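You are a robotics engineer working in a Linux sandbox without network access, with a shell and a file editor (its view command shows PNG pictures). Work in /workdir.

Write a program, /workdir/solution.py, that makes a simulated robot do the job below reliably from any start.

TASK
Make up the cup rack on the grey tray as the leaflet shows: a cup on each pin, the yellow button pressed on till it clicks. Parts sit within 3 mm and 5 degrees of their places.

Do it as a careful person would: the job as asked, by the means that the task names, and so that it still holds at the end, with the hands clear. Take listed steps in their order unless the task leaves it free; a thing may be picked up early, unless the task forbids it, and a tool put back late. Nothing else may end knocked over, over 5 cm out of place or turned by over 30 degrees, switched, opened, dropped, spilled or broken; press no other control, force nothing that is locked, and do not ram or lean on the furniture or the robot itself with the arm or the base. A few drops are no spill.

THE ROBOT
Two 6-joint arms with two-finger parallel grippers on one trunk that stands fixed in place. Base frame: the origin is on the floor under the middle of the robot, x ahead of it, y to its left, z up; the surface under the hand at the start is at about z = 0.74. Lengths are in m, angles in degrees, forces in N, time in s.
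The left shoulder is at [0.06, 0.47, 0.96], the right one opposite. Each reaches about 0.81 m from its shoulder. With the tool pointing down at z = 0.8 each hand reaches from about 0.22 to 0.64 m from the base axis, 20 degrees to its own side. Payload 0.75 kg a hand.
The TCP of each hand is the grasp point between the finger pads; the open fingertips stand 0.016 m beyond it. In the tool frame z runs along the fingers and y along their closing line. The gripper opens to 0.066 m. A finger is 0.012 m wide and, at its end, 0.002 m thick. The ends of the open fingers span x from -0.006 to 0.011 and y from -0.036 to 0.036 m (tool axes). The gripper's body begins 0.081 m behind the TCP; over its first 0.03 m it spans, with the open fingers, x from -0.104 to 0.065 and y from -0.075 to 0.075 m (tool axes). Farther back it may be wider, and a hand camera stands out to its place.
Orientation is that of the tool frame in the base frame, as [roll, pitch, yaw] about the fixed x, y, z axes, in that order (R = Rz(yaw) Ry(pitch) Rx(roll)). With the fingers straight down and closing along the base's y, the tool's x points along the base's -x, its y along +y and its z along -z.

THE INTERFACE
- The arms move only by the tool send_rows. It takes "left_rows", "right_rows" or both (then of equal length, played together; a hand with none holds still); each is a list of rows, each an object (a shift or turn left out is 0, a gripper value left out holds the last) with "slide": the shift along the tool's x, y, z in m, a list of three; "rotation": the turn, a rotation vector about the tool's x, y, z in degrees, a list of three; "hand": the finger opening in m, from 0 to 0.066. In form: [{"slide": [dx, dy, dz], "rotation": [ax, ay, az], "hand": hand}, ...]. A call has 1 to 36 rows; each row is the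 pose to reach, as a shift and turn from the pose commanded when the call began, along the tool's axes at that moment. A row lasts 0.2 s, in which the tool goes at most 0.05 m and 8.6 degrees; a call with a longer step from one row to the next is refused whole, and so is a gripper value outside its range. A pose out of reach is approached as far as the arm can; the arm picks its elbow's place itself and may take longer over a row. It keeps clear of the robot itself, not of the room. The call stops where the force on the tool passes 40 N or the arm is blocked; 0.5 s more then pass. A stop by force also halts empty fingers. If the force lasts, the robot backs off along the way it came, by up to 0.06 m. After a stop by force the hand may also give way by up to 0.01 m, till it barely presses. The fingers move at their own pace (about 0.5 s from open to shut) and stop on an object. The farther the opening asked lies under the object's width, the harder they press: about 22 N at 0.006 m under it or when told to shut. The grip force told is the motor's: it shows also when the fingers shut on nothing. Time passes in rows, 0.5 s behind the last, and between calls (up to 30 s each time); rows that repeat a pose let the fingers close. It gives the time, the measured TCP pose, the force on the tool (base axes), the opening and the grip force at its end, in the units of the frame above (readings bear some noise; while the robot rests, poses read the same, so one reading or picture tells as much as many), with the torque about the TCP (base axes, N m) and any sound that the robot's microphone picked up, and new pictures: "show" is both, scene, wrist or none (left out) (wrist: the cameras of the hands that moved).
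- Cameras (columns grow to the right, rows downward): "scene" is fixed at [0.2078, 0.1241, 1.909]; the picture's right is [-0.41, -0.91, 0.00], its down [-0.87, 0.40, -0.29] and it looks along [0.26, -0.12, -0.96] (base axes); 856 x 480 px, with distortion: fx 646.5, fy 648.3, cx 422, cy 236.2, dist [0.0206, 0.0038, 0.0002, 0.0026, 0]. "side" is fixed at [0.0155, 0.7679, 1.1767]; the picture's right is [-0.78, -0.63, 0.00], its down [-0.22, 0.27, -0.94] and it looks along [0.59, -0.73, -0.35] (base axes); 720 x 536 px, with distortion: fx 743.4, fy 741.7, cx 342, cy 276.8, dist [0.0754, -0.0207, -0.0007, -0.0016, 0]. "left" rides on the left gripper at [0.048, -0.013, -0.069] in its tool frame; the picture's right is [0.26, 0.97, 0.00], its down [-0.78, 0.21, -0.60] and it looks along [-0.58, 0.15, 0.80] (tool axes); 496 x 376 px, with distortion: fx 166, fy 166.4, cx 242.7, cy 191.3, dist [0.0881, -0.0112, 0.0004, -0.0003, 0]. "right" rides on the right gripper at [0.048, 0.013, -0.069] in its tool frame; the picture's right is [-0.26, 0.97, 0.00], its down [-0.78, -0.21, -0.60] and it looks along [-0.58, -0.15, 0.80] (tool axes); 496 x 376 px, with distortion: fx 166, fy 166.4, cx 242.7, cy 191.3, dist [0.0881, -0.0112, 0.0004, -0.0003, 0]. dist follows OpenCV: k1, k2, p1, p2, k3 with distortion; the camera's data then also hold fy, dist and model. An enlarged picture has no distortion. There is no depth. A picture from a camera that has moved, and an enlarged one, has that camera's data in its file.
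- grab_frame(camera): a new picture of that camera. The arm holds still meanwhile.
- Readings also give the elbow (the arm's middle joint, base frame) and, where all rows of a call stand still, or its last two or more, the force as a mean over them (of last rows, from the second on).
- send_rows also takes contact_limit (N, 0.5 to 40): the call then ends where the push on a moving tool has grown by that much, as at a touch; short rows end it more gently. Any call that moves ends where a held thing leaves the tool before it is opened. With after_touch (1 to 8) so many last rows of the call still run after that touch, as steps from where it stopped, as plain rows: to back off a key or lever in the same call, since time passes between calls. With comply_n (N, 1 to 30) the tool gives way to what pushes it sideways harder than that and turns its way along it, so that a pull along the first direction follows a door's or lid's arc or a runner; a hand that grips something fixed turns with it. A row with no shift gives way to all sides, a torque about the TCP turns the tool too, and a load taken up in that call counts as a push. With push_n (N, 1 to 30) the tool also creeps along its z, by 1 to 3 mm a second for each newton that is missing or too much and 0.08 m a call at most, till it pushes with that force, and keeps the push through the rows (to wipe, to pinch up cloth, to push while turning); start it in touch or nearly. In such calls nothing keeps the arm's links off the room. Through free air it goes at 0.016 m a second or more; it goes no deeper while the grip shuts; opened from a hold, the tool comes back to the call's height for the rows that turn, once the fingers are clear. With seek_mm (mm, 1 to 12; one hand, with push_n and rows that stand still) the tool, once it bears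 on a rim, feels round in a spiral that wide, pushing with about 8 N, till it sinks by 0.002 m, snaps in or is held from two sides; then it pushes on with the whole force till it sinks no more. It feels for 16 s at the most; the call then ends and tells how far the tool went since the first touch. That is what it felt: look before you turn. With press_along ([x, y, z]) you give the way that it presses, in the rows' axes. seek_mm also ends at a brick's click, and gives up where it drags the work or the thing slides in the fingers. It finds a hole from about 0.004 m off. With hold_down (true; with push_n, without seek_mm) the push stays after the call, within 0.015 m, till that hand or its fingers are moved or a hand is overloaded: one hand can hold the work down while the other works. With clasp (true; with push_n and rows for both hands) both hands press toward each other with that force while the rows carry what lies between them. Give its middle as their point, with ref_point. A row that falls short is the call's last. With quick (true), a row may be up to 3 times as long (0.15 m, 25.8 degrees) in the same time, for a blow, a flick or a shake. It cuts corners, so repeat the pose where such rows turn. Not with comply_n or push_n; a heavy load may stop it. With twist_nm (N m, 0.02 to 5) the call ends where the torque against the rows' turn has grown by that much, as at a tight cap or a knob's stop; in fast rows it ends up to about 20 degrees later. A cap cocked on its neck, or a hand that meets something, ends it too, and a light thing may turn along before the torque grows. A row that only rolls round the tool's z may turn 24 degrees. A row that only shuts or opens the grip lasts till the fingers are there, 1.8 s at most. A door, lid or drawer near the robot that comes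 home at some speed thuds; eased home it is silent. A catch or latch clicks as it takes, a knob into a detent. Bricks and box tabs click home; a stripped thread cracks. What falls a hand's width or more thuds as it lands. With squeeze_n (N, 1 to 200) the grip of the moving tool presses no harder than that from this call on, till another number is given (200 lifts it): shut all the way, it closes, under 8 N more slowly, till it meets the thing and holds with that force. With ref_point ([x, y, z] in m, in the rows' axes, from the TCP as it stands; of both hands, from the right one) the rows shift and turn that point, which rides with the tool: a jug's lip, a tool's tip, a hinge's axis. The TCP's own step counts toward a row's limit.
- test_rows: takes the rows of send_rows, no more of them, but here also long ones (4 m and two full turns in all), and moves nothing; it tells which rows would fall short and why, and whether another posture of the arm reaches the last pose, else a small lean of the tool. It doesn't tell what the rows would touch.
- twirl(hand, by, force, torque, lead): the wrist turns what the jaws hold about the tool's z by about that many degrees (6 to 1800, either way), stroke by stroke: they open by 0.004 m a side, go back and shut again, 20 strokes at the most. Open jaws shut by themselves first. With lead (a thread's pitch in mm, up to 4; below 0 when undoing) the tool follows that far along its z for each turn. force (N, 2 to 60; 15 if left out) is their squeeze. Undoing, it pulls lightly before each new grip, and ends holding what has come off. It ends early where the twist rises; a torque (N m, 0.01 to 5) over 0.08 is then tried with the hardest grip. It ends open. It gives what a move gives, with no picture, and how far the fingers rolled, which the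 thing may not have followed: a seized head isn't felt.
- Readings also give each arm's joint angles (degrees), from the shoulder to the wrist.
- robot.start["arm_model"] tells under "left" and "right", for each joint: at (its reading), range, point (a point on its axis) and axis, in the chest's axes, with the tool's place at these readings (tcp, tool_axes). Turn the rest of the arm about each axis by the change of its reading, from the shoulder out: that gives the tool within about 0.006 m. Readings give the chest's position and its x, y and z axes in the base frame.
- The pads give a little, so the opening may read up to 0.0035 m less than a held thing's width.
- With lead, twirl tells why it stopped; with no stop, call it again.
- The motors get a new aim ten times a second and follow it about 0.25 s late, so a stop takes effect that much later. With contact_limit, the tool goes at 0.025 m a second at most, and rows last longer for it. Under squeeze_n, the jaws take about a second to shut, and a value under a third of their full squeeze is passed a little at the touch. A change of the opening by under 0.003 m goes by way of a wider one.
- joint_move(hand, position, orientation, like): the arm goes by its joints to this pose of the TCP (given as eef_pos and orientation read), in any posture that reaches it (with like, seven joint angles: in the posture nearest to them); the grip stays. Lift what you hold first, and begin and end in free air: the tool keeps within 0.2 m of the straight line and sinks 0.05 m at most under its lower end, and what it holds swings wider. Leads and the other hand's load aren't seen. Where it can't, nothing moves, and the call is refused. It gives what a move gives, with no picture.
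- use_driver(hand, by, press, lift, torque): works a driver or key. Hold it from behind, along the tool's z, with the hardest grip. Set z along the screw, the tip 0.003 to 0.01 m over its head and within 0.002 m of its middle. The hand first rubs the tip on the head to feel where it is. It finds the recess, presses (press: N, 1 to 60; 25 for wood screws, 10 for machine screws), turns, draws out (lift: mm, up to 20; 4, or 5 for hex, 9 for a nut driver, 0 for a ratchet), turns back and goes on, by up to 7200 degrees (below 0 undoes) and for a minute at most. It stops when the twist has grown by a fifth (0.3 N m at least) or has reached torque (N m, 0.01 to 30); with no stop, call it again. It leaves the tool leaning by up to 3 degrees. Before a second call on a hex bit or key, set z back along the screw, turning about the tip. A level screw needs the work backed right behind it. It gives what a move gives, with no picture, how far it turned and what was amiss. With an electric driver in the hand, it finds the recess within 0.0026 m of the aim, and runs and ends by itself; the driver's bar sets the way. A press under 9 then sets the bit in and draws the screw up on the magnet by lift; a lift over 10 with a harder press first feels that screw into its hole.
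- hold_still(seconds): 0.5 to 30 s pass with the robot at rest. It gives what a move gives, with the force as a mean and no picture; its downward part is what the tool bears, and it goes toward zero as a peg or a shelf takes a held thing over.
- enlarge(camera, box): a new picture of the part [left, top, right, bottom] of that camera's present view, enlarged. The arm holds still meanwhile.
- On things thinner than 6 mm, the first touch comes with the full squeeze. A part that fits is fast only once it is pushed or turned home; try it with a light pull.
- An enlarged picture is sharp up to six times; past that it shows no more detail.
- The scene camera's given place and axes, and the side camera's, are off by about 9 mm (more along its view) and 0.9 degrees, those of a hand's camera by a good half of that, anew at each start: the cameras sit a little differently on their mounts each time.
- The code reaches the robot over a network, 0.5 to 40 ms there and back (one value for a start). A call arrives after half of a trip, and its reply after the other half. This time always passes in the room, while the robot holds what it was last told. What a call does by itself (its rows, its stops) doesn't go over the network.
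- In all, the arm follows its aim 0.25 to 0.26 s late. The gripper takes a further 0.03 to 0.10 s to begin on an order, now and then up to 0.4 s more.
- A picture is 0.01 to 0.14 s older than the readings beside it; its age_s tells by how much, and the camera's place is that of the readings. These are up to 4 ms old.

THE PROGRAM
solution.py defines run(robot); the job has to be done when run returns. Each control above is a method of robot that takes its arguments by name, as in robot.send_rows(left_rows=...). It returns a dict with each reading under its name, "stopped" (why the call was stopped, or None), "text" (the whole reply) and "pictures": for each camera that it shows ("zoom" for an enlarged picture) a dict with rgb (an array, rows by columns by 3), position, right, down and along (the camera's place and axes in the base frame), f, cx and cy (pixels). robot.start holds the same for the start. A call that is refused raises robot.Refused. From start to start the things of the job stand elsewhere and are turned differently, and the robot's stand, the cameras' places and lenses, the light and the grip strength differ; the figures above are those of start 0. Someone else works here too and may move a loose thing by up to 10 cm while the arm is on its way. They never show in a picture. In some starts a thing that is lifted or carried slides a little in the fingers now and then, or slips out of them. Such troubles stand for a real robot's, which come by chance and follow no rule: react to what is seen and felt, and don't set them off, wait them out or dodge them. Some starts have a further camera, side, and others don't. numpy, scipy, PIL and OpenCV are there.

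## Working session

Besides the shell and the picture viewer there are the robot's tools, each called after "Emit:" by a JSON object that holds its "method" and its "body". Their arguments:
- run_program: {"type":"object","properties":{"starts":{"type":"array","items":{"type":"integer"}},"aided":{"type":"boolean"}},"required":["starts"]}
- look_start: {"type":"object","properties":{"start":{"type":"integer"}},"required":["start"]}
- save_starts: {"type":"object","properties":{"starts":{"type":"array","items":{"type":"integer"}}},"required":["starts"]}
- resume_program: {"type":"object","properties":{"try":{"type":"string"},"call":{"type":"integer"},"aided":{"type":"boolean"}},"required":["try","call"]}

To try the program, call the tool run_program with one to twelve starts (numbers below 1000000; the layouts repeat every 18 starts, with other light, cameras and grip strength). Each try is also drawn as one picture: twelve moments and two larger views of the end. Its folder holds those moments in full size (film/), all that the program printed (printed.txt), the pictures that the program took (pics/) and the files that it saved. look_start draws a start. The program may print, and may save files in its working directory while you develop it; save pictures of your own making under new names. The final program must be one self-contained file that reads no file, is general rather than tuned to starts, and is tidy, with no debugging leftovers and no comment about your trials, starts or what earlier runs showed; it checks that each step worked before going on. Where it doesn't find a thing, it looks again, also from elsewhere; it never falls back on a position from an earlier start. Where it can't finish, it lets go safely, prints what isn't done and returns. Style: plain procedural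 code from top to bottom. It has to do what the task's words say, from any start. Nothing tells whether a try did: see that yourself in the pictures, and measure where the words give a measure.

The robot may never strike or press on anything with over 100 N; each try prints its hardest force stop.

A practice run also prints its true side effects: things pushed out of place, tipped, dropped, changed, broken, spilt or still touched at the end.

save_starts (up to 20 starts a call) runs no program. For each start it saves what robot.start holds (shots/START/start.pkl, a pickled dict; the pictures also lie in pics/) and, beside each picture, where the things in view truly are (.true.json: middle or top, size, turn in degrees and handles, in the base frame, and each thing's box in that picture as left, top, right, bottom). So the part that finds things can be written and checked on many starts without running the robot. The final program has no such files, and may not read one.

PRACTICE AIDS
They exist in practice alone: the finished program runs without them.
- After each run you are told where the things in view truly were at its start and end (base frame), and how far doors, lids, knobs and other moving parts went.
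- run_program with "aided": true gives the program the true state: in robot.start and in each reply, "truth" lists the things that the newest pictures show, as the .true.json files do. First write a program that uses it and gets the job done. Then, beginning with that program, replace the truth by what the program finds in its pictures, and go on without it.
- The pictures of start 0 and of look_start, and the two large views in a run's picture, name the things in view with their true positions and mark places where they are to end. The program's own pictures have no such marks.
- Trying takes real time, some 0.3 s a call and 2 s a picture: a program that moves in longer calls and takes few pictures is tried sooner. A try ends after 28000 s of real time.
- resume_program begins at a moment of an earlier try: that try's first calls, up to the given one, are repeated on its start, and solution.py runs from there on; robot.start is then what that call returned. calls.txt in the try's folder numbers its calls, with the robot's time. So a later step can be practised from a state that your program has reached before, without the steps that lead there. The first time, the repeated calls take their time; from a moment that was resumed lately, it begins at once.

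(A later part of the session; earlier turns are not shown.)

View /workdir/dev/a.png

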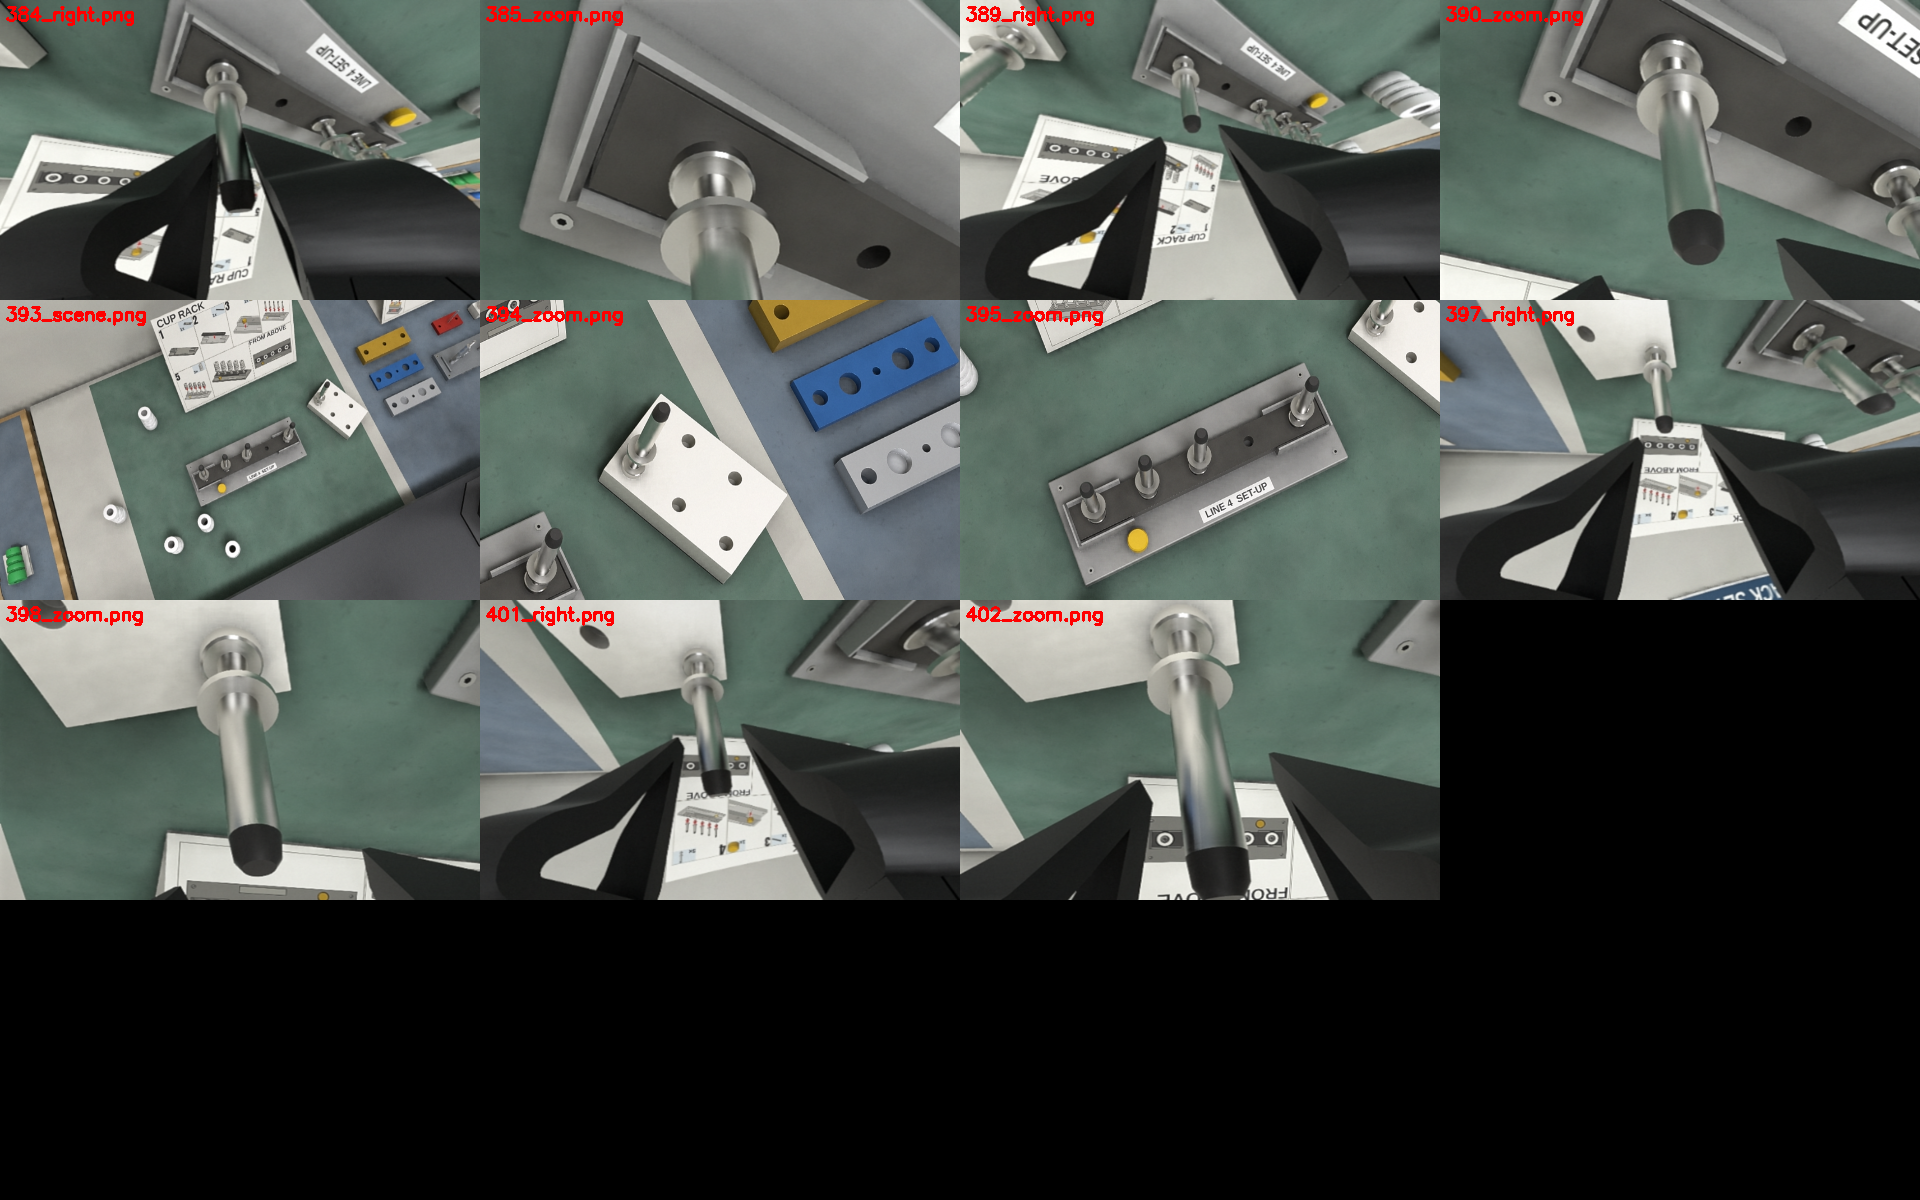

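```bash
cd /workdir && ls && wc -l src/* && cat src/a_*.py src/b_*.py
```

```text
dev
pics
runs
shots
solution.py
src
start0
   85 src/a_geometry.py
  166 src/b_shapes.py
  329 src/c_fit.py
  220 src/d_arms.py
   77 src/e_look.py
  272 src/g_plan.py
  245 src/h_handle.py
  191 src/i_survey.py
  111 src/j_job.py
 1696 total
"""Makes up the cup rack: bar into the tray, button onto its stud, five pins, five cups.

Every part is found by fitting the edges of its shape to the pictures. Lengths are in metres
and angles in degrees, but the shapes of the parts are written down in millimetres.
"""
from collections import Counter
from operator import itemgetter

import cv2
import numpy as np
from scipy.linalg import block_diag
from scipy.spatial import ConvexHull
from scipy.spatial.transform import Rotation

MM = 0.001
TABLE = 0.74
UP = np.array([0.0, 0.0, 1.0])
HANDS = ("left", "right")
RANDOM = np.random.default_rng(0)


# ---------------------------------------------------------------- poses

def pose(place=(0, 0, 0), axes=np.eye(3)):
    """A 4 x 4 pose, or a stack of them."""
    out = np.zeros(np.broadcast_shapes(np.shape(place)[:-1], np.shape(axes)[:-2]) + (4, 4))
    out[..., :3, :3], out[..., :3, 3], out[..., 3, 3] = axes, place, 1
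    return out


def turn(order, *angles):
    angles = np.stack(np.broadcast_arrays(*angles), -1)
    turns = Rotation.from_euler(order, angles.reshape(-1, len(order)), degrees=True)
    return turns.as_matrix().reshape(angles.shape[:-1] + (3, 3))


def inverse(frame):
    return np.linalg.inv(frame)


def carry(frame, points):
    """Points of a frame in the frame's parent; a stack of frames gives a stack of point sets."""
    place = frame[:3, 3] if frame.ndim == 2 else frame[..., None, :3, 3]
    return np.asarray(points) @ frame[..., :3, :3].swapaxes(-1, -2) + place


def shifted(frame, shift):
    return pose(frame[..., :3, 3] + shift, frame[..., :3, :3])


def raised(frame, height):
    return shifted(frame, height * UP)


def twist(step):
    """The pose for a shift and a rotation vector in radians."""
    axes = Rotation.from_rotvec(step[..., 3:].reshape(-1, 3)).as_matrix()
    return pose(step[..., :3], axes.reshape(step.shape[:-1] + (3, 3)))


def untwist(frame):
    turns = Rotation.from_matrix(frame[..., :3, :3].reshape(-1, 3, 3)).as_rotvec()
    return np.concatenate([frame[..., :3, 3], turns.reshape(frame.shape[:-2] + (3,))], -1)


def length(vectors):
    return np.linalg.norm(vectors, axis=-1)


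def unit(vectors):
    return vectors / (length(vectors)[..., None] + 1e-12)


def tilt(frame):
    return np.degrees(np.arccos(np.clip(frame[2, 2], -1, 1)))


def heading(vector):
    return np.degrees(np.arctan2(vector[1], vector[0]))


def wrapped(angle):
    return (angle + 180) % 360 - 180


# ---------------------------------------------------------------- shapes
# A shape has solids (convex, they hide things and are kept clear of) and edges. A row of the
# edges holds: point, direction, the normals of the two faces that meet there, the direction
# of the brighter side (zero where that depends on the light), weight and sample spacing.

def solid(corners):
    corners = np.asarray(corners, float) * MM
    hull = ConvexHull(corners)
    middle = (corners.min(0) + corners.max(0)) / 2
    return {"planes": np.unique(hull.equations.round(6), axis=0), "corners": corners[hull.vertices],
            "middle": middle, "radius": length(corners - middle).max()}


def box(xs, ys, zs):
    return solid([(x, y, z) for x in xs for y in ys for z in zs])


def ring(count):
    angles = (np.arange(count) + 0.5) * 2 * np.pi / count
    return np.c_[np.cos(angles), np.sin(angles), np.zeros(count)]


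def drum(*profile):
    return solid(np.vstack([radius * ring(16) + z * UP for radius, z in profile]))


def edge_rows(points, *columns):
    count = len(points)
    return np.hstack([points] + [np.broadcast_to(column, (count, np.shape(column)[-1])) for column in columns])


def line(start, end, face, other=None, bright=(0, 0, 0), weight=1.0, spacing=3.0):
    start, end = np.array(start, float), np.array(end, float)
    count = max(2, round(length(end - start) / spacing))
    points = start + (np.arange(count)[:, None] + 0.5) / count * (end - start)
    return edge_rows(points * MM, unit(end - start), face, face if other is None else other, bright,
                     [weight], [length(end - start) / count * MM])


def circle(middle, radius, face=(0, 1), other=(0, 1), bright=(0, 0), weight=1.0, count=32):
    """A level circle; the faces and the brighter side are given as (outward, upward)."""
    out = ring(count)
    return edge_rows((np.array(middle) + radius * out) * MM, np.cross(UP, out),
                     *[unit(a * out + b * UP) for a, b in (face, other, bright)],
                     [weight], [2 * np.pi * radius / count * MM])


def block_edges(half_x, half_y, height, contrast, foot_weight):
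    rows = []
    for normal, along, reach, half in (((1, 0, 0), (0, 1, 0), half_x, half_y), ((0, 1, 0), (1, 0, 0), half_y, half_x)):
        for sign in (1, -1):
            out, run = sign * np.array(normal), half * np.array(along)
            top = out * reach + height * UP
            rows.append(line(top - run, top + run, UP, out, bright=-out if contrast > 0 else (0, 0, 0)))
            rows.append(line(out * reach - run, out * reach + run, out, bright=-contrast * (out - UP),
                             weight=foot_weight))
    for x in (1, -1):
        for y in (1, -1):
            rows.append(line((x * half_x, y * half_y, 0), (x * half_x, y * half_y, height), (x, 0, 0), (0, y, 0),
                             weight=0.5))
    return rows


def shape(solids, edges, flanks=(), contrast=0):
    """Flanks are the (radius, z, radius, z) of round faces, whose outlines depend on the view."""
    edges = np.vstack(list(edges) + [np.zeros((0, 17))])
    return {"solids": solids, "edges": edges[edges[:, 15] > 0], "flanks": flanks, "contrast": contrast}


def tray_shape():
    solids = [box((-65, 65), (-185, 185), (0, 15.6))]
    edges = block_edges(64.5, 184.5, 15.5, 1, 0)
    edges = [rows * np.r_[np.ones(15), 0.5, 1] for rows in edges]
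    label = [(-60, -80, 16.3), (-44, -80, 16.3), (-44, 20, 16.3), (-60, 20, 16.3)]
    for start, end in zip(label, label[1:] + label[:1]):
        edges.append(line(start, end, UP, bright=np.cross(UP, unit(np.subtract(end, start))), spacing=2))
    for y in (1, -1):
        solids.append(box((-26, 26), (y * 100, y * 176), (16, 20)))
        solids.append(solid([(x, y * b, z) for x in (-26, 26)
                             for b, z in ((176, 16), (176, 42), (174, 42), (171, 38), (171, 16))]))
        edges.append(line((-26, y * 176, 42), (26, y * 176, 42), UP, (0, y, 0), spacing=2))
        for x in (1, -1):
            solids.append(solid([(x * a, y * b, z) for b in (100, 171)
                                 for a, z in ((26, 16), (26, 42), (24, 42), (21, 38), (21, 16))]))
            edges.append(line((x * 26, y * 100, 42), (x * 26, y * 171, 42), UP, (x, 0, 0), spacing=2))
            edges.append(line((x * 21, y * 100, 38), (x * 21, y * 171, 38), (-x, 0, 0), bright=UP, weight=0.5))
            for b in (100, 176):
                edges.append(line((x * 26, y * b, 17), (x * 26, y * b, 41), (x, 0, 0), (0, y * np.sign(b - 150), 0),
                                  spacing=2))
            edges.append(circle((x * 52.5, y * 172.5, 16.8), 1.7, bright=(1, 0), weight=2, count=8))
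    edges.append(circle((*STUD, 18), 9, weight=0.5))
    return shape(solids, edges)


def bar_shape():
    holes = [circle((0, y, 18), 6.4, bright=(1, 0)) for y in HOLES]
    return shape([box((-20, 20), (-170, 170), (0, 18))], block_edges(20, 170, 18, -1, 0.15) + holes)


def block_shape():
    return shape([box((-52, 52), (-82, 82), (0, 30))], block_edges(52, 82, 30, 1, 0.6))


def pin_shape():
    solids = [drum((6, 0), (6, 54)), drum((12.5, 17), (12.5, 23), (11.5, 24)), drum((15, 54), (15, 58)),
              drum((8, 58), (8, 131), (7, 139), (4.8, 143))]
    edges = [circle((0, 0, 131), 8, (1, 0), (1, 0), (0, -1), weight=2),
             circle((0, 0, 143), 4.8, (0, 1), (1, 0.55), count=16),
             circle((0, 0, 58), 15, (0, 1), (1, 0), count=48), circle((0, 0, 54), 15, (1, 0), (0, -1), count=48),
             circle((0, 0, 17), 12.5, (1, 0), (0, -1), count=40)]
    flanks = [(8, 60, 8, 130), (8, 131, 7, 139), (7, 139, 4.8, 143), (6, 26, 6, 46), (12.5, 17, 12.5, 23),
              (15, 54, 15, 58)]
    return shape(solids, edges, flanks)


def cup_shape():
    bands = [(20.1, 68.5, 19.9, 88), (21, 50, 20.6, 61), (21.7, 32.5, 21.4, 43), (22.9, 4, 22.6, 25)]
    solids = [drum((19.8, 88), (22.5, 4), (21, 0))]
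    edges = [circle((0, 0, 88), 19.9, (0, 1), (1, 0), (-1, 1), count=48),
             circle((0, 0, 88), 9.9, bright=(1, 0), count=24)]
    return shape(solids, edges, bands, contrast=1)


def button_shape():
    return shape([drum((13, 0), (13, 14), (11.5, 16))],
                 [circle((0, 0, 0), 13, (1, 0), (1, 0), count=40), circle((0, 0, 15.5), 12.3, (0, 1), (1, 1), count=40)],
                 [(13, 0, 13, 14)])


def leaflet_shape():
    corners = np.array([(0, -210, 1), (0, 210, 1), (142, 210, 262), (142, -210, 262)])
    face = np.array([-0.87, 0, 0.5])
    edges = [line(start, end, face, bright=np.cross(unit(end - start), face), weight=0.3 if start[0] + end[0] > 200 else 1,
                  spacing=8) for start, end in zip(corners, np.roll(corners, -1, 0))]
    return shape([solid([*corners, (170, -210, 0), (170, 210, 0)])], edges)


def finger_shape(side):
    """One finger in the tool's axes, with the plane of its pad at y = 0."""
    def section(back, front, inner, outer, z):
        return [(x, side * y, z) for x in (back, front) for y in (inner, outer)]
    knuckle = section(-22.4, 23.2, 6.2, 27.7, -50)
    edges = [line((8.3, side * 2.8, 16), (17.8, side * 18.8, -26), (1, 0, 0), bright=(0, side, 0), spacing=1),
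             line((-1.5, side * 0.9, 16), (-15, side * 4.3, -26), (0, -side, 0), bright=(-1, 0, 0), spacing=1),
             line((-1.5, side * 0.9, 16), (8.3, side * 0.9, 16), (0, -side, 0), bright=UP, spacing=0.5)]
    return shape([solid(section(-1.5, 8.3, 0.9, 2.8, 16) + knuckle), solid(knuckle + section(-22, 22, 8, 30, -80))],
                 edges)


def palm_shape(side):
    return shape([box((-21, 21), (-78, 78), (-110, -79)), box((-32, 32), (-78, 78), (-112, -102)),
                  box((-42, 22), (-25, 25), (-215, -110)), box((-125, -40), (-30, 30), (-152, -103)),
                  box((20, 68), (-13 * side - 13, -13 * side + 13), (-101, -75))], [])


HOLES = (-140, -70, 0, 70, 140)
STUD = (-46.2, 105)
SOCKETS = ((30, -60), (30, 0), (30, 60), (-30, -30), (-30, 30))
SHAPES = {"tray": tray_shape(), "bar": bar_shape(), "block": block_shape(), "pin": pin_shape(),
          "cup": cup_shape(), "button": button_shape(), "finger+": finger_shape(1), "finger-": finger_shape(-1),
          "left": palm_shape(1), "right": palm_shape(-1), "leaflet": leaflet_shape(),
          "forearm": shape([box((-21, 21), (-52, 30), (-105, 18)), box((-20, 20), (-24, 24), (-260, -105))], []),
          "full rack": shape([box((-22, 22), (-162, 162), (38, 167))], []),
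          "stand": shape([box((-300, 180), (-620, 620), (0, 100))], [])}
```

```bash
cd /workdir && cat src/c_*.py src/d_*.py
```

```text
# ---------------------------------------------------------------- fitting shapes to pictures
# BODIES holds everything that has a pose: parts, hands, fingers and cameras. A body's pose
# is given in the frame of its parent, or in the room's if it has none.

BODIES = {}


def add_body(name, kind, frame, parent=None):
    BODIES[name] = {"kind": kind, "pose": frame, "parent": parent}


def lineage(name):
    return [] if name is None else [name] + lineage(BODIES[name]["parent"])


def where(name):
    body = BODIES[name]
    return body["pose"] if body["parent"] is None else where(body["parent"]) @ body["pose"]


def attach(name, parent, frame=None):
    """Lets a body ride on another, from the pose in the room that it has or is given."""
    frame = where(name) if frame is None else frame
    BODIES[name].update(parent=parent, pose=frame if parent is None else inverse(where(parent)) @ frame)


def with_riders(name):
    return [other for other in BODIES if name in lineage(other)]


def named(kind):
    return [name for name, body in BODIES.items() if body["kind"] == kind]


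def camera_pose(picture):
    left, _, right = np.linalg.svd(np.c_[picture["right"], picture["down"], picture["along"]])
    return pose(picture["position"], left @ right)


def make_view(picture, camera):
    """A picture made ready for fitting; camera names the body that took it."""
    image = cv2.GaussianBlur(picture["rgb"].astype(np.float32), (0, 0), 0.7)
    image *= 110 / max(np.percentile(image, 80), 25)
    return {"image": image, "camera": camera, "size": np.array(image.shape[1::-1]),
            "f": np.array([picture["f"], picture.get("fy", picture["f"])]),
            "centre": np.array([picture["cx"], picture["cy"]]), "dist": picture.get("dist", np.zeros(5))}


def project(view, points):
    """Pixels of points given in the camera's frame; far outside for those that it cannot see."""
    flat = points[..., :2] / np.maximum(points[..., 2:], 1e-4)
    x, y = flat[..., 0], flat[..., 1]
    r2 = np.minimum(x * x + y * y, 4.0)
    k1, k2, p1, p2, k3 = view["dist"]
    bent = flat * (1 + r2 * (k1 + r2 * (k2 + r2 * k3)))[..., None]
    bent += np.stack([2 * p1 * x * y + p2 * (r2 + 2 * x * x), p1 * (r2 + 2 * y * y) + 2 * p2 * x * y], -1) \
        * (r2 < 4.0)[..., None]
    return np.clip(bent * view["f"] + view["centre"], -9999, 9999)


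def in_picture(view, pixels, border=3):
    return ((pixels > border) & (pixels < view["size"] - 1 - border)).all(-1)


def colours(image, pixels):
    flat = pixels.reshape(-1, 2).astype(np.float32)
    flat = np.vstack([flat, np.zeros((-len(flat) % 512, 2), np.float32)]).reshape(-1, 512, 2)
    found = cv2.remap(image, flat, None, cv2.INTER_LINEAR, borderMode=cv2.BORDER_REPLICATE)
    return found.reshape(-1, *image.shape[2:])[:pixels.size // 2].reshape(pixels.shape[:-1] + image.shape[2:])


def edges_seen_from(kind, eye):
    """The edges of a shape that face an eye, outlines included, in the shape's frame."""
    form = SHAPES[kind]
    rows = [form["edges"]]
    reach = max(length(eye[:2]), 1e-6)
    for r0, z0, r1, z1 in form["flanks"]:
        slope = (r0 - r1) / (z1 - z0)
        cosine = (r0 * MM - slope * (eye[2] - z0 * MM)) / reach
        if abs(cosine) < 0.95:
            for sign in (1, -1):
                angle = np.arctan2(eye[1], eye[0]) + sign * np.arccos(cosine)
                out = np.array([np.cos(angle), np.sin(angle), 0])
                rows.append(line(r0 * out + z0 * UP, r1 * out + z1 * UP, unit(eye), bright=-form["contrast"] * out,
                                 spacing=2))
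    rows = np.vstack(rows)
    toward = unit(eye - rows[:, :3])
    return rows[np.maximum((toward * rows[:, 6:9]).sum(1), (toward * rows[:, 9:12]).sum(1)) > 0.08]


def hidden(camera, points, owner):
    """Which points of the room lie behind some body, or within a hair of the outline of another."""
    out = np.zeros(len(points), bool)
    eye = where(camera)[:3, 3]
    for name, body in BODIES.items():
        if body["kind"] not in SHAPES or name == BODIES[camera]["parent"]:
            continue
        into = inverse(where(name))
        start = carry(into, eye)
        rays = carry(into, points) - start
        span = length(rays)
        grow = -0.4 * MM if name == owner else 1.5 * MM if name[:4] in ("left", "righ") else 0.3 * MM
        short = 1 - (0 if name == owner else 2.5 * MM) / span
        for part in SHAPES[body["kind"]]["solids"]:
            along = np.clip(rays @ (part["middle"] - start) / span ** 2, 0, 1)
            near = np.flatnonzero(~out & (length(start + along[:, None] * rays - part["middle"])
                                          < part["radius"] + 2 * MM))
            if len(near) == 0:
                continue
            planes = part["planes"]
            rate = rays[near] @ planes[:, :3].T
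            rate[rate == 0] = 1e-12
            cross = (grow - planes[:, 3] - planes[:, :3] @ start) / rate
            enter = np.where(rate < 0, cross, 0).max(1)
            leave = np.where(rate > 0, cross, 1).min(1)
            out[near] = enter < np.minimum(leave, short[near])
    return out


def samples(view, name):
    """The edge rows of a body that a view should show, thinned to one in about three pixels."""
    frame, camera = where(name), where(view["camera"])
    rows = edges_seen_from(BODIES[name]["kind"], carry(inverse(frame), camera[:3, 3]))
    into = inverse(camera) @ frame
    pixels = project(view, carry(into, rows[:, :3]))
    apart = length(project(view, carry(into, rows[:, :3] + rows[:, 3:6] * rows[:, 16:])) - pixels)
    stride = np.clip(np.floor(3 / (apart + 1e-6)), 1, 4)
    rows[:, 15] *= np.minimum(apart * stride / 3, 1.5)
    rows = rows[in_picture(view, pixels) & (np.arange(len(rows)) % stride == 0)]
    return rows[~hidden(view["camera"], carry(frame, rows[:, :3]), name)]


def in_image(view, into, rows):
    """Camera points, pixels, unit normals and the side that should be brighter, for edge rows."""
    points = carry(into, rows[:, :3])
    pixels = project(view, points)
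    along = unit(project(view, points + 2e-4 * rows[:, 3:6] @ into[:3, :3].T) - pixels)
    normals = np.c_[-along[:, 1], along[:, 0]]
    brighter = project(view, points + 2e-4 * rows[:, 12:15] @ into[:3, :3].T) - pixels
    return points, pixels, normals, np.sign((brighter * normals).sum(1))


def find_edges(view, pixels, normals, signs, reach):
    """How far along each normal the likeliest edge lies, and how clear it is (0 to 1)."""
    count = int(np.ceil(reach * 1.5)) + 2
    steps = np.arange(-count, count + 1)
    along = np.c_[normals[:, 1], -normals[:, 0]]
    grid = pixels[:, None] + steps[:, None] * normals[:, None]
    profile = sum(colours(view["image"], grid + side * along[:, None]) for side in (-1, 0, 1)) / 3
    slope = (profile[:, 2:] - profile[:, :-2]) / 2
    strength = length(slope) / np.sqrt(3) * np.sqrt(60 / (profile[:, 1:-1].mean(2) + 10))
    inner = strength[:, 1:-1]
    peak = (inner >= strength[:, :-2]) & (inner > strength[:, 2:])
    peak &= slope[:, 1:-1].sum(2) * signs[:, None] >= 0
    clear = np.clip(inner - 0.7, 0, None)
    clear = peak * clear / (clear + 2.5)
    best = (clear * np.exp(-0.5 * (steps[2:-2] / reach) ** 2)).argmax(1)
    index = np.arange(len(best))
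    before, at, after = (strength[index, best + k] for k in range(3))
    offset = steps[2:-2][best] + np.clip(0.5 * (before - after) / np.minimum(before - 2 * at + after, -1e-6), -1, 1)
    return offset, clear[index, best] * in_picture(view, pixels + offset[:, None] * normals, 2)


def slack(shift, angle):
    """How far a pose may be off, as a covariance: mm and degrees, one figure or one for each axis."""
    return np.diag((np.r_[np.broadcast_to(shift, 3) * MM, np.radians(np.broadcast_to(angle, 3))] + 1e-6) ** 2)


def slack_about(name, frame, spread):
    """A body's slack, where it is known for shifts and turns in another frame of the room."""
    local = inverse(frame) @ where(name)
    back = local[:3, :3].T
    change = np.block([[back, back @ np.cross(np.eye(3), local[:3, 3]).T], [np.zeros((3, 3)), back]])
    return change @ spread @ change.T


def edge_terms(view, name, rows, target, normals, free):
    """The pixel errors of a body's edges and how they change with the poses of the free bodies."""
    camera = where(view["camera"])
    room = carry(where(name), rows[:, :3])
    points = carry(inverse(camera), room)
    pull = normals * view["f"] / points[:, 2:]
    pull = np.c_[pull, -(pull * points[:, :2]).sum(1) / points[:, 2]] @ camera[:3, :3].T
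    jacobian = np.zeros((len(rows), 6 * len(free)))
    for k, body in enumerate(free):
        sign = (body in lineage(name)) - (body in lineage(view["camera"]))
        if sign:
            frame = where(body)
            jacobian[:, 6 * k:6 * k + 6] = sign * np.c_[pull @ frame[:3, :3],
                                                        np.cross(room - frame[:3, 3], pull) @ frame[:3, :3]]
    return ((project(view, points) - target) * normals).sum(1), jacobian


def fit(views, names, free, reaches=(4, 3, 2, 1.5, 1.5), anchors=None):
    """Moves the free bodies, within their slack, till the edges of the named ones match the views.

    Gives for each named body the weight of its edges that should show and the share that was found,
    and the slack that remains for the first free body.
    """
    anchors = {name: (anchors or {}).get(name, BODIES[name]["pose"]) for name in free}
    hessian = stiffness = np.linalg.inv(block_diag(*free.values())) if free else np.eye(6)
    for number, reach in enumerate(reaches):
        if number % 3 == 0:
            sets = [(view, name, samples(view, name)) for view in views for name in names]
            sets = [entry for entry in sets if len(entry[2])]
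        found = []
        for view, name, rows in sets:
            _, pixels, normals, signs = in_image(view, inverse(where(view["camera"])) @ where(name), rows)
            offset, clear = find_edges(view, pixels, normals, signs, reach)
            found.append((view, name, rows, pixels + offset[:, None] * normals, normals, clear))
        for _ in range(2 if free else 0):
            hessian = stiffness.copy()
            gradient = stiffness @ np.concatenate([untwist(inverse(anchors[n]) @ BODIES[n]["pose"]) for n in free])
            for view, name, rows, target, normals, clear in found:
                error, jacobian = edge_terms(view, name, rows, target, normals, free)
                weight = 0.5 * rows[:, 15] * clear / (1 + (error / (0.6 * reach)) ** 2) ** 2 / max(0.5 * reach, 1)
                hessian += jacobian.T @ (jacobian * weight[:, None])
                gradient += jacobian.T @ (weight * error)
            for name, step in zip(free, np.linalg.solve(hessian, -gradient).reshape(-1, 6)):
                BODIES[name]["pose"] = BODIES[name]["pose"] @ twist(step)
    totals = {name: np.zeros(2) for name in names}
    for view, name, rows, target, normals, clear in found:
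        error = edge_terms(view, name, rows, target, normals, {})[0]
        totals[name] += rows[:, 15].sum(), rows[:, 15] @ (np.minimum(2 * clear, 1) * np.exp(-(error / 1.3) ** 2))
    matches = {name: (shown, matched / max(shown, 1e-6)) for name, (shown, matched) in totals.items()}
    return matches, np.linalg.inv(hessian)[:6, :6]


def overall(matches):
    shown, share = np.reshape(list(matches.values()), (-1, 2)).T
    return np.sqrt(shown) @ share / (np.sqrt(shown).sum() + 0.2)


def edge_maps(view, blur):
    """For each of twelve directions, how near a clear edge lies that brightens that way."""
    if ("maps", blur) not in view:
        image = view["image"]
        across, down = (cv2.Sobel(image, -1, *order, scale=1 / 8) for order in ((1, 0), (0, 1)))
        size = np.sqrt((across ** 2 + down ** 2).mean(2) * 60 / (image.mean(2) + 10))
        angle = np.arctan2(down.sum(2), across.sum(2))
        clear = np.clip(size - 0.9, 0, None)
        clear = clear / (clear + 2.5) * (size / (cv2.dilate(size, np.ones((3, 3))) + 1e-6)) ** 2
        disc = cv2.getStructuringElement(cv2.MORPH_ELLIPSE, (2 * blur - 1, 2 * blur - 1))
        maps = np.array([cv2.GaussianBlur(cv2.dilate(clear * np.clip(np.cos(angle - k * np.pi / 6), 0, 1) ** 8, disc),
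                                          (0, 0), 0.5 * blur) for k in range(12)], np.float32)
        view["maps", blur] = np.concatenate([maps, np.maximum(maps, np.roll(maps, 6, 0))])
    return view["maps", blur]


def edge_scores(view, pixels, normals, signs, weights, blur):
    """The mean edge match of each set of pixels; the last axis but one runs along a set."""
    normals = normals * np.where(signs < 0, -1, 1)[..., None]
    layer = np.round(np.arctan2(normals[..., 1], normals[..., 0]) * 6 / np.pi).astype(int) % 12 + 12 * (signs == 0)
    spots = np.clip(np.round(pixels).astype(int), 0, view["size"] - 1)
    match = edge_maps(view, blur)[layer, spots[..., 1], spots[..., 0]] * in_picture(view, pixels, 1)
    return (match * weights).sum(-1) / weights.sum(-1)


def search(view, names, body, spread, count, tries):
    """The likeliest distinct poses of a body that may be off by the given slack."""
    camera, frame = inverse(where(view["camera"])), where(body)
    sets = [(name, samples(view, name)) for name in names]
    seen = [in_image(view, camera @ where(name), rows) + (rows[:, 15],) for name, rows in sets if len(rows)]
    if not seen:
        return []
    columns = [np.concatenate(column) for column in zip(*seen)]
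    points, first, normals, signs, weights = (column[::len(column) // 200 + 1] for column in columns)
    root = np.linalg.cholesky(spread).T

    def rate(steps, blur):
        moves = twist(steps @ root)
        moves = camera @ frame @ (inverse(moves) if body in lineage(view["camera"]) else moves) @ inverse(camera @ frame)
        pixels = project(view, carry(moves.astype(np.float32), points.astype(np.float32)))
        return edge_scores(view, pixels, normals, signs, weights, blur) - 0.002 * (steps ** 2).sum(1), pixels

    shift = np.median(length(rate(RANDOM.normal(size=(30, 6)), 2)[1] - first))
    blur = 2 if shift < 7 else 4
    steps = RANDOM.normal(size=(tries, 6)) * RANDOM.choice((0.6, 1, 1.5), (tries, 1))
    scores, pixels = map(np.concatenate, zip(*[rate(part, blur) for part in np.array_split(steps, tries // 1000 + 1)]))
    seeds = []
    for _ in range(3 * count):
        top = scores.argmax()
        step = steps[top]
        scores[length(pixels[:, ::8] - pixels[top, ::8]).mean(1) < 1.5 * blur] = -1
        for size, sharp in ((0.4, blur), (0.2, 2), (0.1, 2)):
            near = step + np.vstack([np.zeros(6), size * RANDOM.normal(size=(120, 6))])
            rating, spots = rate(near, sharp)
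            step = near[rating.argmax()]
        seeds.append((rating.max(), step, spots[rating.argmax()]))
    best = []
    for _, step, spots in sorted(seeds, key=lambda seed: -seed[0]):
        if all(length(spots - other).mean() > 2 for _, other in best):
            best.append((BODIES[body]["pose"] @ twist(step @ root), spots))
    return [frame for frame, _ in best[:count]]


def locate(views, names, free, enough=0.7, count=2, tries=2000, stray=None):
    """Like fit, but where that matches poorly, the first free body and a stray one are sought farther off."""
    anchors = {name: BODIES[name]["pose"] for name in free}
    first = next(iter(free))
    strays = [name for name in names if stray in lineage(name)]

    def put(poses):
        for name, frame in poses.items():
            BODIES[name]["pose"] = frame

    def attempt(poses):
        put(poses)
        matches, left = fit(views, names, free, anchors=anchors)
        steps = {name: untwist(inverse(anchors[name]) @ BODIES[name]["pose"]) for name in (first, stray) if name in free}
        cost = sum(0.002 * step @ np.linalg.solve(free[name], step) for name, step in steps.items())
        return {"rating": overall(matches) - cost, "matches": matches, "left": left,
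                "poses": {name: BODIES[name]["pose"] for name in free}}

    def seek(body, shown, poses):
        put(poses)
        return [attempt({**poses, body: seed}) for seed in search(views[0], shown, body, free[body], count, tries)]

    results = [attempt(anchors)]
    if results[0]["rating"] < enough:
        results += seek(first, names, anchors)
    if strays and overall({name: max(results, key=itemgetter("rating"))["matches"][name] for name in strays}) < 0.7:
        results.sort(key=lambda result: -overall({n: m for n, m in result["matches"].items() if n not in strays}))
        results += seek(stray, strays, {**results[0]["poses"], stray: anchors[stray]})
    best = max(results, key=itemgetter("rating"))
    put(best["poses"])
    return best["matches"], best["left"]


# ---------------------------------------------------------------- the arms
# A hand is not quite where it is read. For each arm a Kalman filter learns, from the hand's own
# pictures, 24 numbers: the room's shift, six joint offsets, the hand's shift, and a local rest.
# The joints also trail their aims, by a learnt amount that depends on the way that they last moved.

SHOULDER = {"left": np.array([0.06, 0.47, 0.96]), "right": np.array([0.06, -0.47, 0.96])}
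UPPER_ARM, FOREARM, HAND_LENGTH, CRANK = 0.30594, 0.3, 0.1997, 11.31
LOWEST = np.array([-150, -75, 23, -150, 12, -165])
HIGHEST = np.array([150, 67.5, 165, 150, 121, 165])
PLAY = np.array([0.22, 0.75, 0.33, 0.15, 0.22, 0.3])
GIVE = np.array([1.3, 0.23, 0.3, 1.6, 1.8, 3.0])
MIDDLE = pose((0.5, 0, TABLE))
LOCAL = slack(1.5, 0.35)
OPEN = 0.066
READING = {}
SOUNDS = []
ARMS = {}


def arm_chain(hand, joints):
    """The elbow, the wrist and the tool's pose for joint angles."""
    swing, lift, bend, *wrist_angles = np.moveaxis(joints, -1, 0)
    elbow = SHOULDER[hand] + UPPER_ARM * turn("ZY", swing, lift + CRANK)[..., 2]
    forearm = turn("ZY", swing, lift + bend)
    wrist = elbow + FOREARM * forearm[..., 2]
    axes = forearm @ turn("ZYZ", *wrist_angles)
    return elbow, wrist, pose(wrist + HAND_LENGTH * axes[..., 2], axes)


def arm_joints(hand, frame):
    """The joint angles for a tool's pose; beyond reach the elbow comes out straight."""
    wrist = frame[..., :3, 3] - HAND_LENGTH * frame[..., :3, 2] - SHOULDER[hand]
    swing = np.degrees(np.arctan2(wrist[..., 1], wrist[..., 0]))
    bend = np.arccos(np.clip((length(wrist) ** 2 - UPPER_ARM ** 2 - FOREARM ** 2) / (2 * UPPER_ARM * FOREARM), -1, 1))
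    upper = np.degrees(np.arctan2(length(wrist[..., :2]), wrist[..., 2])
                       - np.arctan2(FOREARM * np.sin(bend), UPPER_ARM + FOREARM * np.cos(bend)))
    rest = turn("ZY", swing, upper + np.degrees(bend)).swapaxes(-1, -2) @ frame[..., :3, :3]
    wrist_angles = np.degrees([np.arctan2(rest[..., 1, 2], rest[..., 0, 2]), np.arccos(np.clip(rest[..., 2, 2], -1, 1)),
                               np.arctan2(rest[..., 2, 1], -rest[..., 2, 0])])
    return np.stack([swing, upper - CRANK, np.degrees(bend) + CRANK, *wrist_angles], -1)


def error_parts(errors):
    return (MIDDLE @ twist(errors[..., :6]) @ inverse(MIDDLE), errors[..., 6:12],
            twist(errors[..., 12:18] + errors[..., 18:]))


def true_pose(hand, joints, errors=None):
    room, offsets, mount = error_parts(ARMS[hand]["errors"] if errors is None else errors)
    return room @ arm_chain(hand, joints + offsets)[2] @ mount


def joints_for(hand, frame):
    """What the joints have to read for the hand to be truly at a pose."""
    room, offsets, mount = error_parts(ARMS[hand]["errors"])
    return arm_joints(hand, inverse(room) @ frame @ inverse(mount)) - offsets


def leeway(hand, joints):
    """How many degrees the joints are from the nearest limit, or from a stretched elbow."""
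    room = np.minimum(joints - LOWEST, HIGHEST - joints).min(-1)
    return np.minimum(room, joints[..., 2] + ARMS[hand]["errors"][8] - LOWEST[2])


def sensitivity(hand, joints):
    """How the hand's pose changes with each of the 24 errors."""
    moved = true_pose(hand, joints, ARMS[hand]["errors"] + 1e-4 * np.eye(24))
    return untwist(inverse(true_pose(hand, joints)) @ moved).T / 1e-4


def hand_slack(hand, doubt):
    rates = sensitivity(hand, ARMS[hand]["joints"])
    return rates @ doubt @ rates.T


def learn(hand, seen, left):
    """Takes in that the hand was seen at a pose, with that slack left."""
    arm = ARMS[hand]
    before = hand_slack(hand, arm["doubt"])
    gain = arm["doubt"] @ sensitivity(hand, arm["joints"]).T @ np.linalg.inv(before)
    for _ in range(3):
        arm["errors"] = arm["errors"] + gain @ untwist(inverse(true_pose(hand, arm["joints"])) @ seen)
    arm["doubt"] = arm["doubt"] - gain @ (before - left) @ gain.T
    BODIES[hand]["pose"] = true_pose(hand, arm["joints"])


def loosen(hand, share):
    """Forgets a share of the local error, as the arm moves on or its load changes."""
    arm = ARMS[hand]
    keep = np.r_[np.ones(18), np.full(6, 1 - share)]
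    arm["errors"] = arm["errors"] * keep
    arm["doubt"] = arm["doubt"] * np.outer(keep, keep) + block_diag(np.zeros((18, 18)), (1 - (1 - share) ** 2) * LOCAL)


def read_pose(hand):
    return pose(READING[hand + "_eef_pos"], turn("xyz", *READING[hand + "_orientation"]))


def take(reply):
    """Notes the readings of a reply."""
    READING.update(reply)
    SOUNDS.extend(word for word in str(reply.get("heard")).replace(",", " ").split() if word in ("snap", "click", "pop"))
    for hand, arm in ARMS.items():
        joints = arm_joints(hand, read_pose(hand))
        loosen(hand, 1 - np.exp(-np.abs(joints - arm["joints"]).max() / 25))
        arm["joints"] = joints
        BODIES[hand]["pose"] = true_pose(hand, joints)
        for finger, side in (("+", 1), ("-", -1)):
            BODIES[hand + finger]["pose"] = pose((0, side * READING[hand + "_grip_width"] / 2, 0))
    return reply


def set_up_arms(robot):
    READING.update(robot.start)
    for hand in HANDS:
        frame = read_pose(hand)
        ARMS[hand] = {"joints": arm_joints(hand, frame), "aim": frame, "errors": np.zeros(24), "holds": None, "bears": 0,
                      "lag": np.array([0, 0.55, 0, 0, 0.22, 0]), "way": np.zeros(6), "camera found": False,
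                      "doubt": block_diag(slack((12, 12, 3), (0.3, 0.3, 0.8)), np.diag([1, 4, 6, 9, 9, 9]),
                                          slack(1.5, 0.6), LOCAL)}
        add_body(hand, hand, frame)
        add_body(hand + " camera", None, inverse(frame) @ camera_pose(robot.start["pictures"][hand]), hand)
        for finger in "+-":
            add_body(hand + finger, "finger" + finger, pose(), hand)
        rates = sensitivity(hand, np.array([0, 30, 70, 0, 60, 0]))[:3] * (np.arange(24) // 6 == 1)
        doubt = ARMS[hand]["doubt"]
        doubt -= doubt @ rates.T @ np.linalg.solve(rates @ doubt @ rates.T + (9 * MM) ** 2 * np.eye(3), rates @ doubt)
        ARMS[hand]["first doubt"] = doubt
    take(robot.start)


def sag(hand, joints):
    """How far the joints give way under the weight that the hand is to bear; below zero it presses down."""
    heights = arm_chain(hand, joints + 0.01 * np.eye(7, 6))[2][:, 2, 3]
    return GIVE * ARMS[hand]["bears"] * (heights[6] - heights[:6]) / np.radians(0.01)


def aim_for(hand, joints, way):
    """What the joints have to aim at to come to rest at some angles, each moving its own way."""
    give = sag(hand, joints)
    return joints - ARMS[hand]["lag"] + way * (PLAY + 0.33 * np.abs(give)) - 1.1 * give


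def send(robot, hand, aims, width=None, **options):
    """Plays the aims as rows; tells whether they all ran."""
    arm = ARMS[hand]
    for first in range(0, len(aims), 36):
        part = aims[first:first + 36]
        rows = [{"slide": step[:3].tolist(), "rotation": np.degrees(step[3:]).tolist()}
                for step in untwist(inverse(arm["aim"]) @ part)]
        if width is not None:
            rows = [dict(row, hand=float(np.clip(width, 0, OPEN))) for row in rows]
        reply = take(robot.send_rows(**{hand + "_rows": rows}, **options))
        arm["aim"] = part[-1]
        if reply["stopped"]:
            arm["way"] = np.eye(6)[1]
            arm["aim"] = arm_chain(hand, aim_for(hand, arm["joints"], arm["way"]))[2]
            return False
    return True


def follow(robot, hand, path, pace=0.04, width=None, free=True, **options):
    """Goes through a list of joint angles; `free` says that the hand ends in free air.

    A shoulder stalls if it is to lift a heavy load fast, so it is given only a small angle a row then.
    """
    arm = ARMS[hand]
    climb, pace = (0.5, min(pace, 0.025)) if arm["bears"] > 1 else (2.5, pace)
    here, way, aims = arm["joints"], arm["way"], [arm_joints(hand, arm["aim"])]
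    for joints in path:
        way_before, way = way, np.where(np.abs(joints - here) > 0.04, np.sign(joints - here), way)
        for stop, stride in [(here, 0.03)] * bool((way != way_before)[1:3].any()) + [(joints, pace)]:
            goal = aim_for(hand, stop, way)
            ends = arm_chain(hand, np.linspace(aims[-1], goal, 21))[2]
            sizes = untwist(inverse(ends[:-1]) @ ends[1:])
            count = 20 * max(length(sizes[:, :3]).max() / stride, length(sizes[:, 3:]).max() / min(0.13, 4 * stride))
            count = max(count, (aims[-1][1] - goal[1]) / climb)
            aims += list(np.linspace(aims[-1], goal, int(count) + 2)[1:])
        here = joints
    if pace > 0.02:
        aims[-1:] = [aims[-2] + share * (goal - aims[-2]) for share in (0.55, 0.85, 1)]
    before = arm["joints"]
    if not send(robot, hand, arm_chain(hand, np.array(aims[1:] + [goal]))[2], width, **options):
        return False
    arm["way"] = way
    short = arm["joints"] - here
    if arm["bears"] > 3 and short[1] > 0.9:
        arm["way"] = np.r_[way[0], 0, way[2:]]
        send(robot, hand, arm_chain(hand, np.linspace(goal, aim_for(hand, arm["joints"], arm["way"]), 5)[1:])[2])
        return False
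    if free:
        arm["lag"] = arm["lag"] + np.where(np.abs(arm["joints"] - before) > 0.3, 0.7, 0.5) * short
    return True


def straight(hand, start, goal, spacing):
    """Joint angles along the straight line between two poses of the hand."""
    step = untwist(inverse(start) @ goal)
    count = int(max(length(step[:3]) / spacing, length(step[3:]) / 0.07)) + 1
    return joints_for(hand, start @ twist(np.linspace(0, 1, count + 1)[1:, None] * step))


def glide(robot, hand, goal, pace=0.015, **options):
    return follow(robot, hand, straight(hand, where(hand), goal, max(0.8 * pace, 0.008)), pace, **options)


def set_grip(robot, hand, width, **options):
    send(robot, hand, np.array([ARMS[hand]["aim"]] * 2), width, **options)
    return READING[hand + "_grip_width"]


def tool_axes(azimuth, lean, roll=0):
    """The fingers point down, leaning toward the azimuth, with the camera underneath."""
    return turn("ZXY", azimuth, roll, 180 - np.asarray(lean))


def bearing(hand, place):
    return heading(np.asarray(place) - SHOULDER[hand])
```

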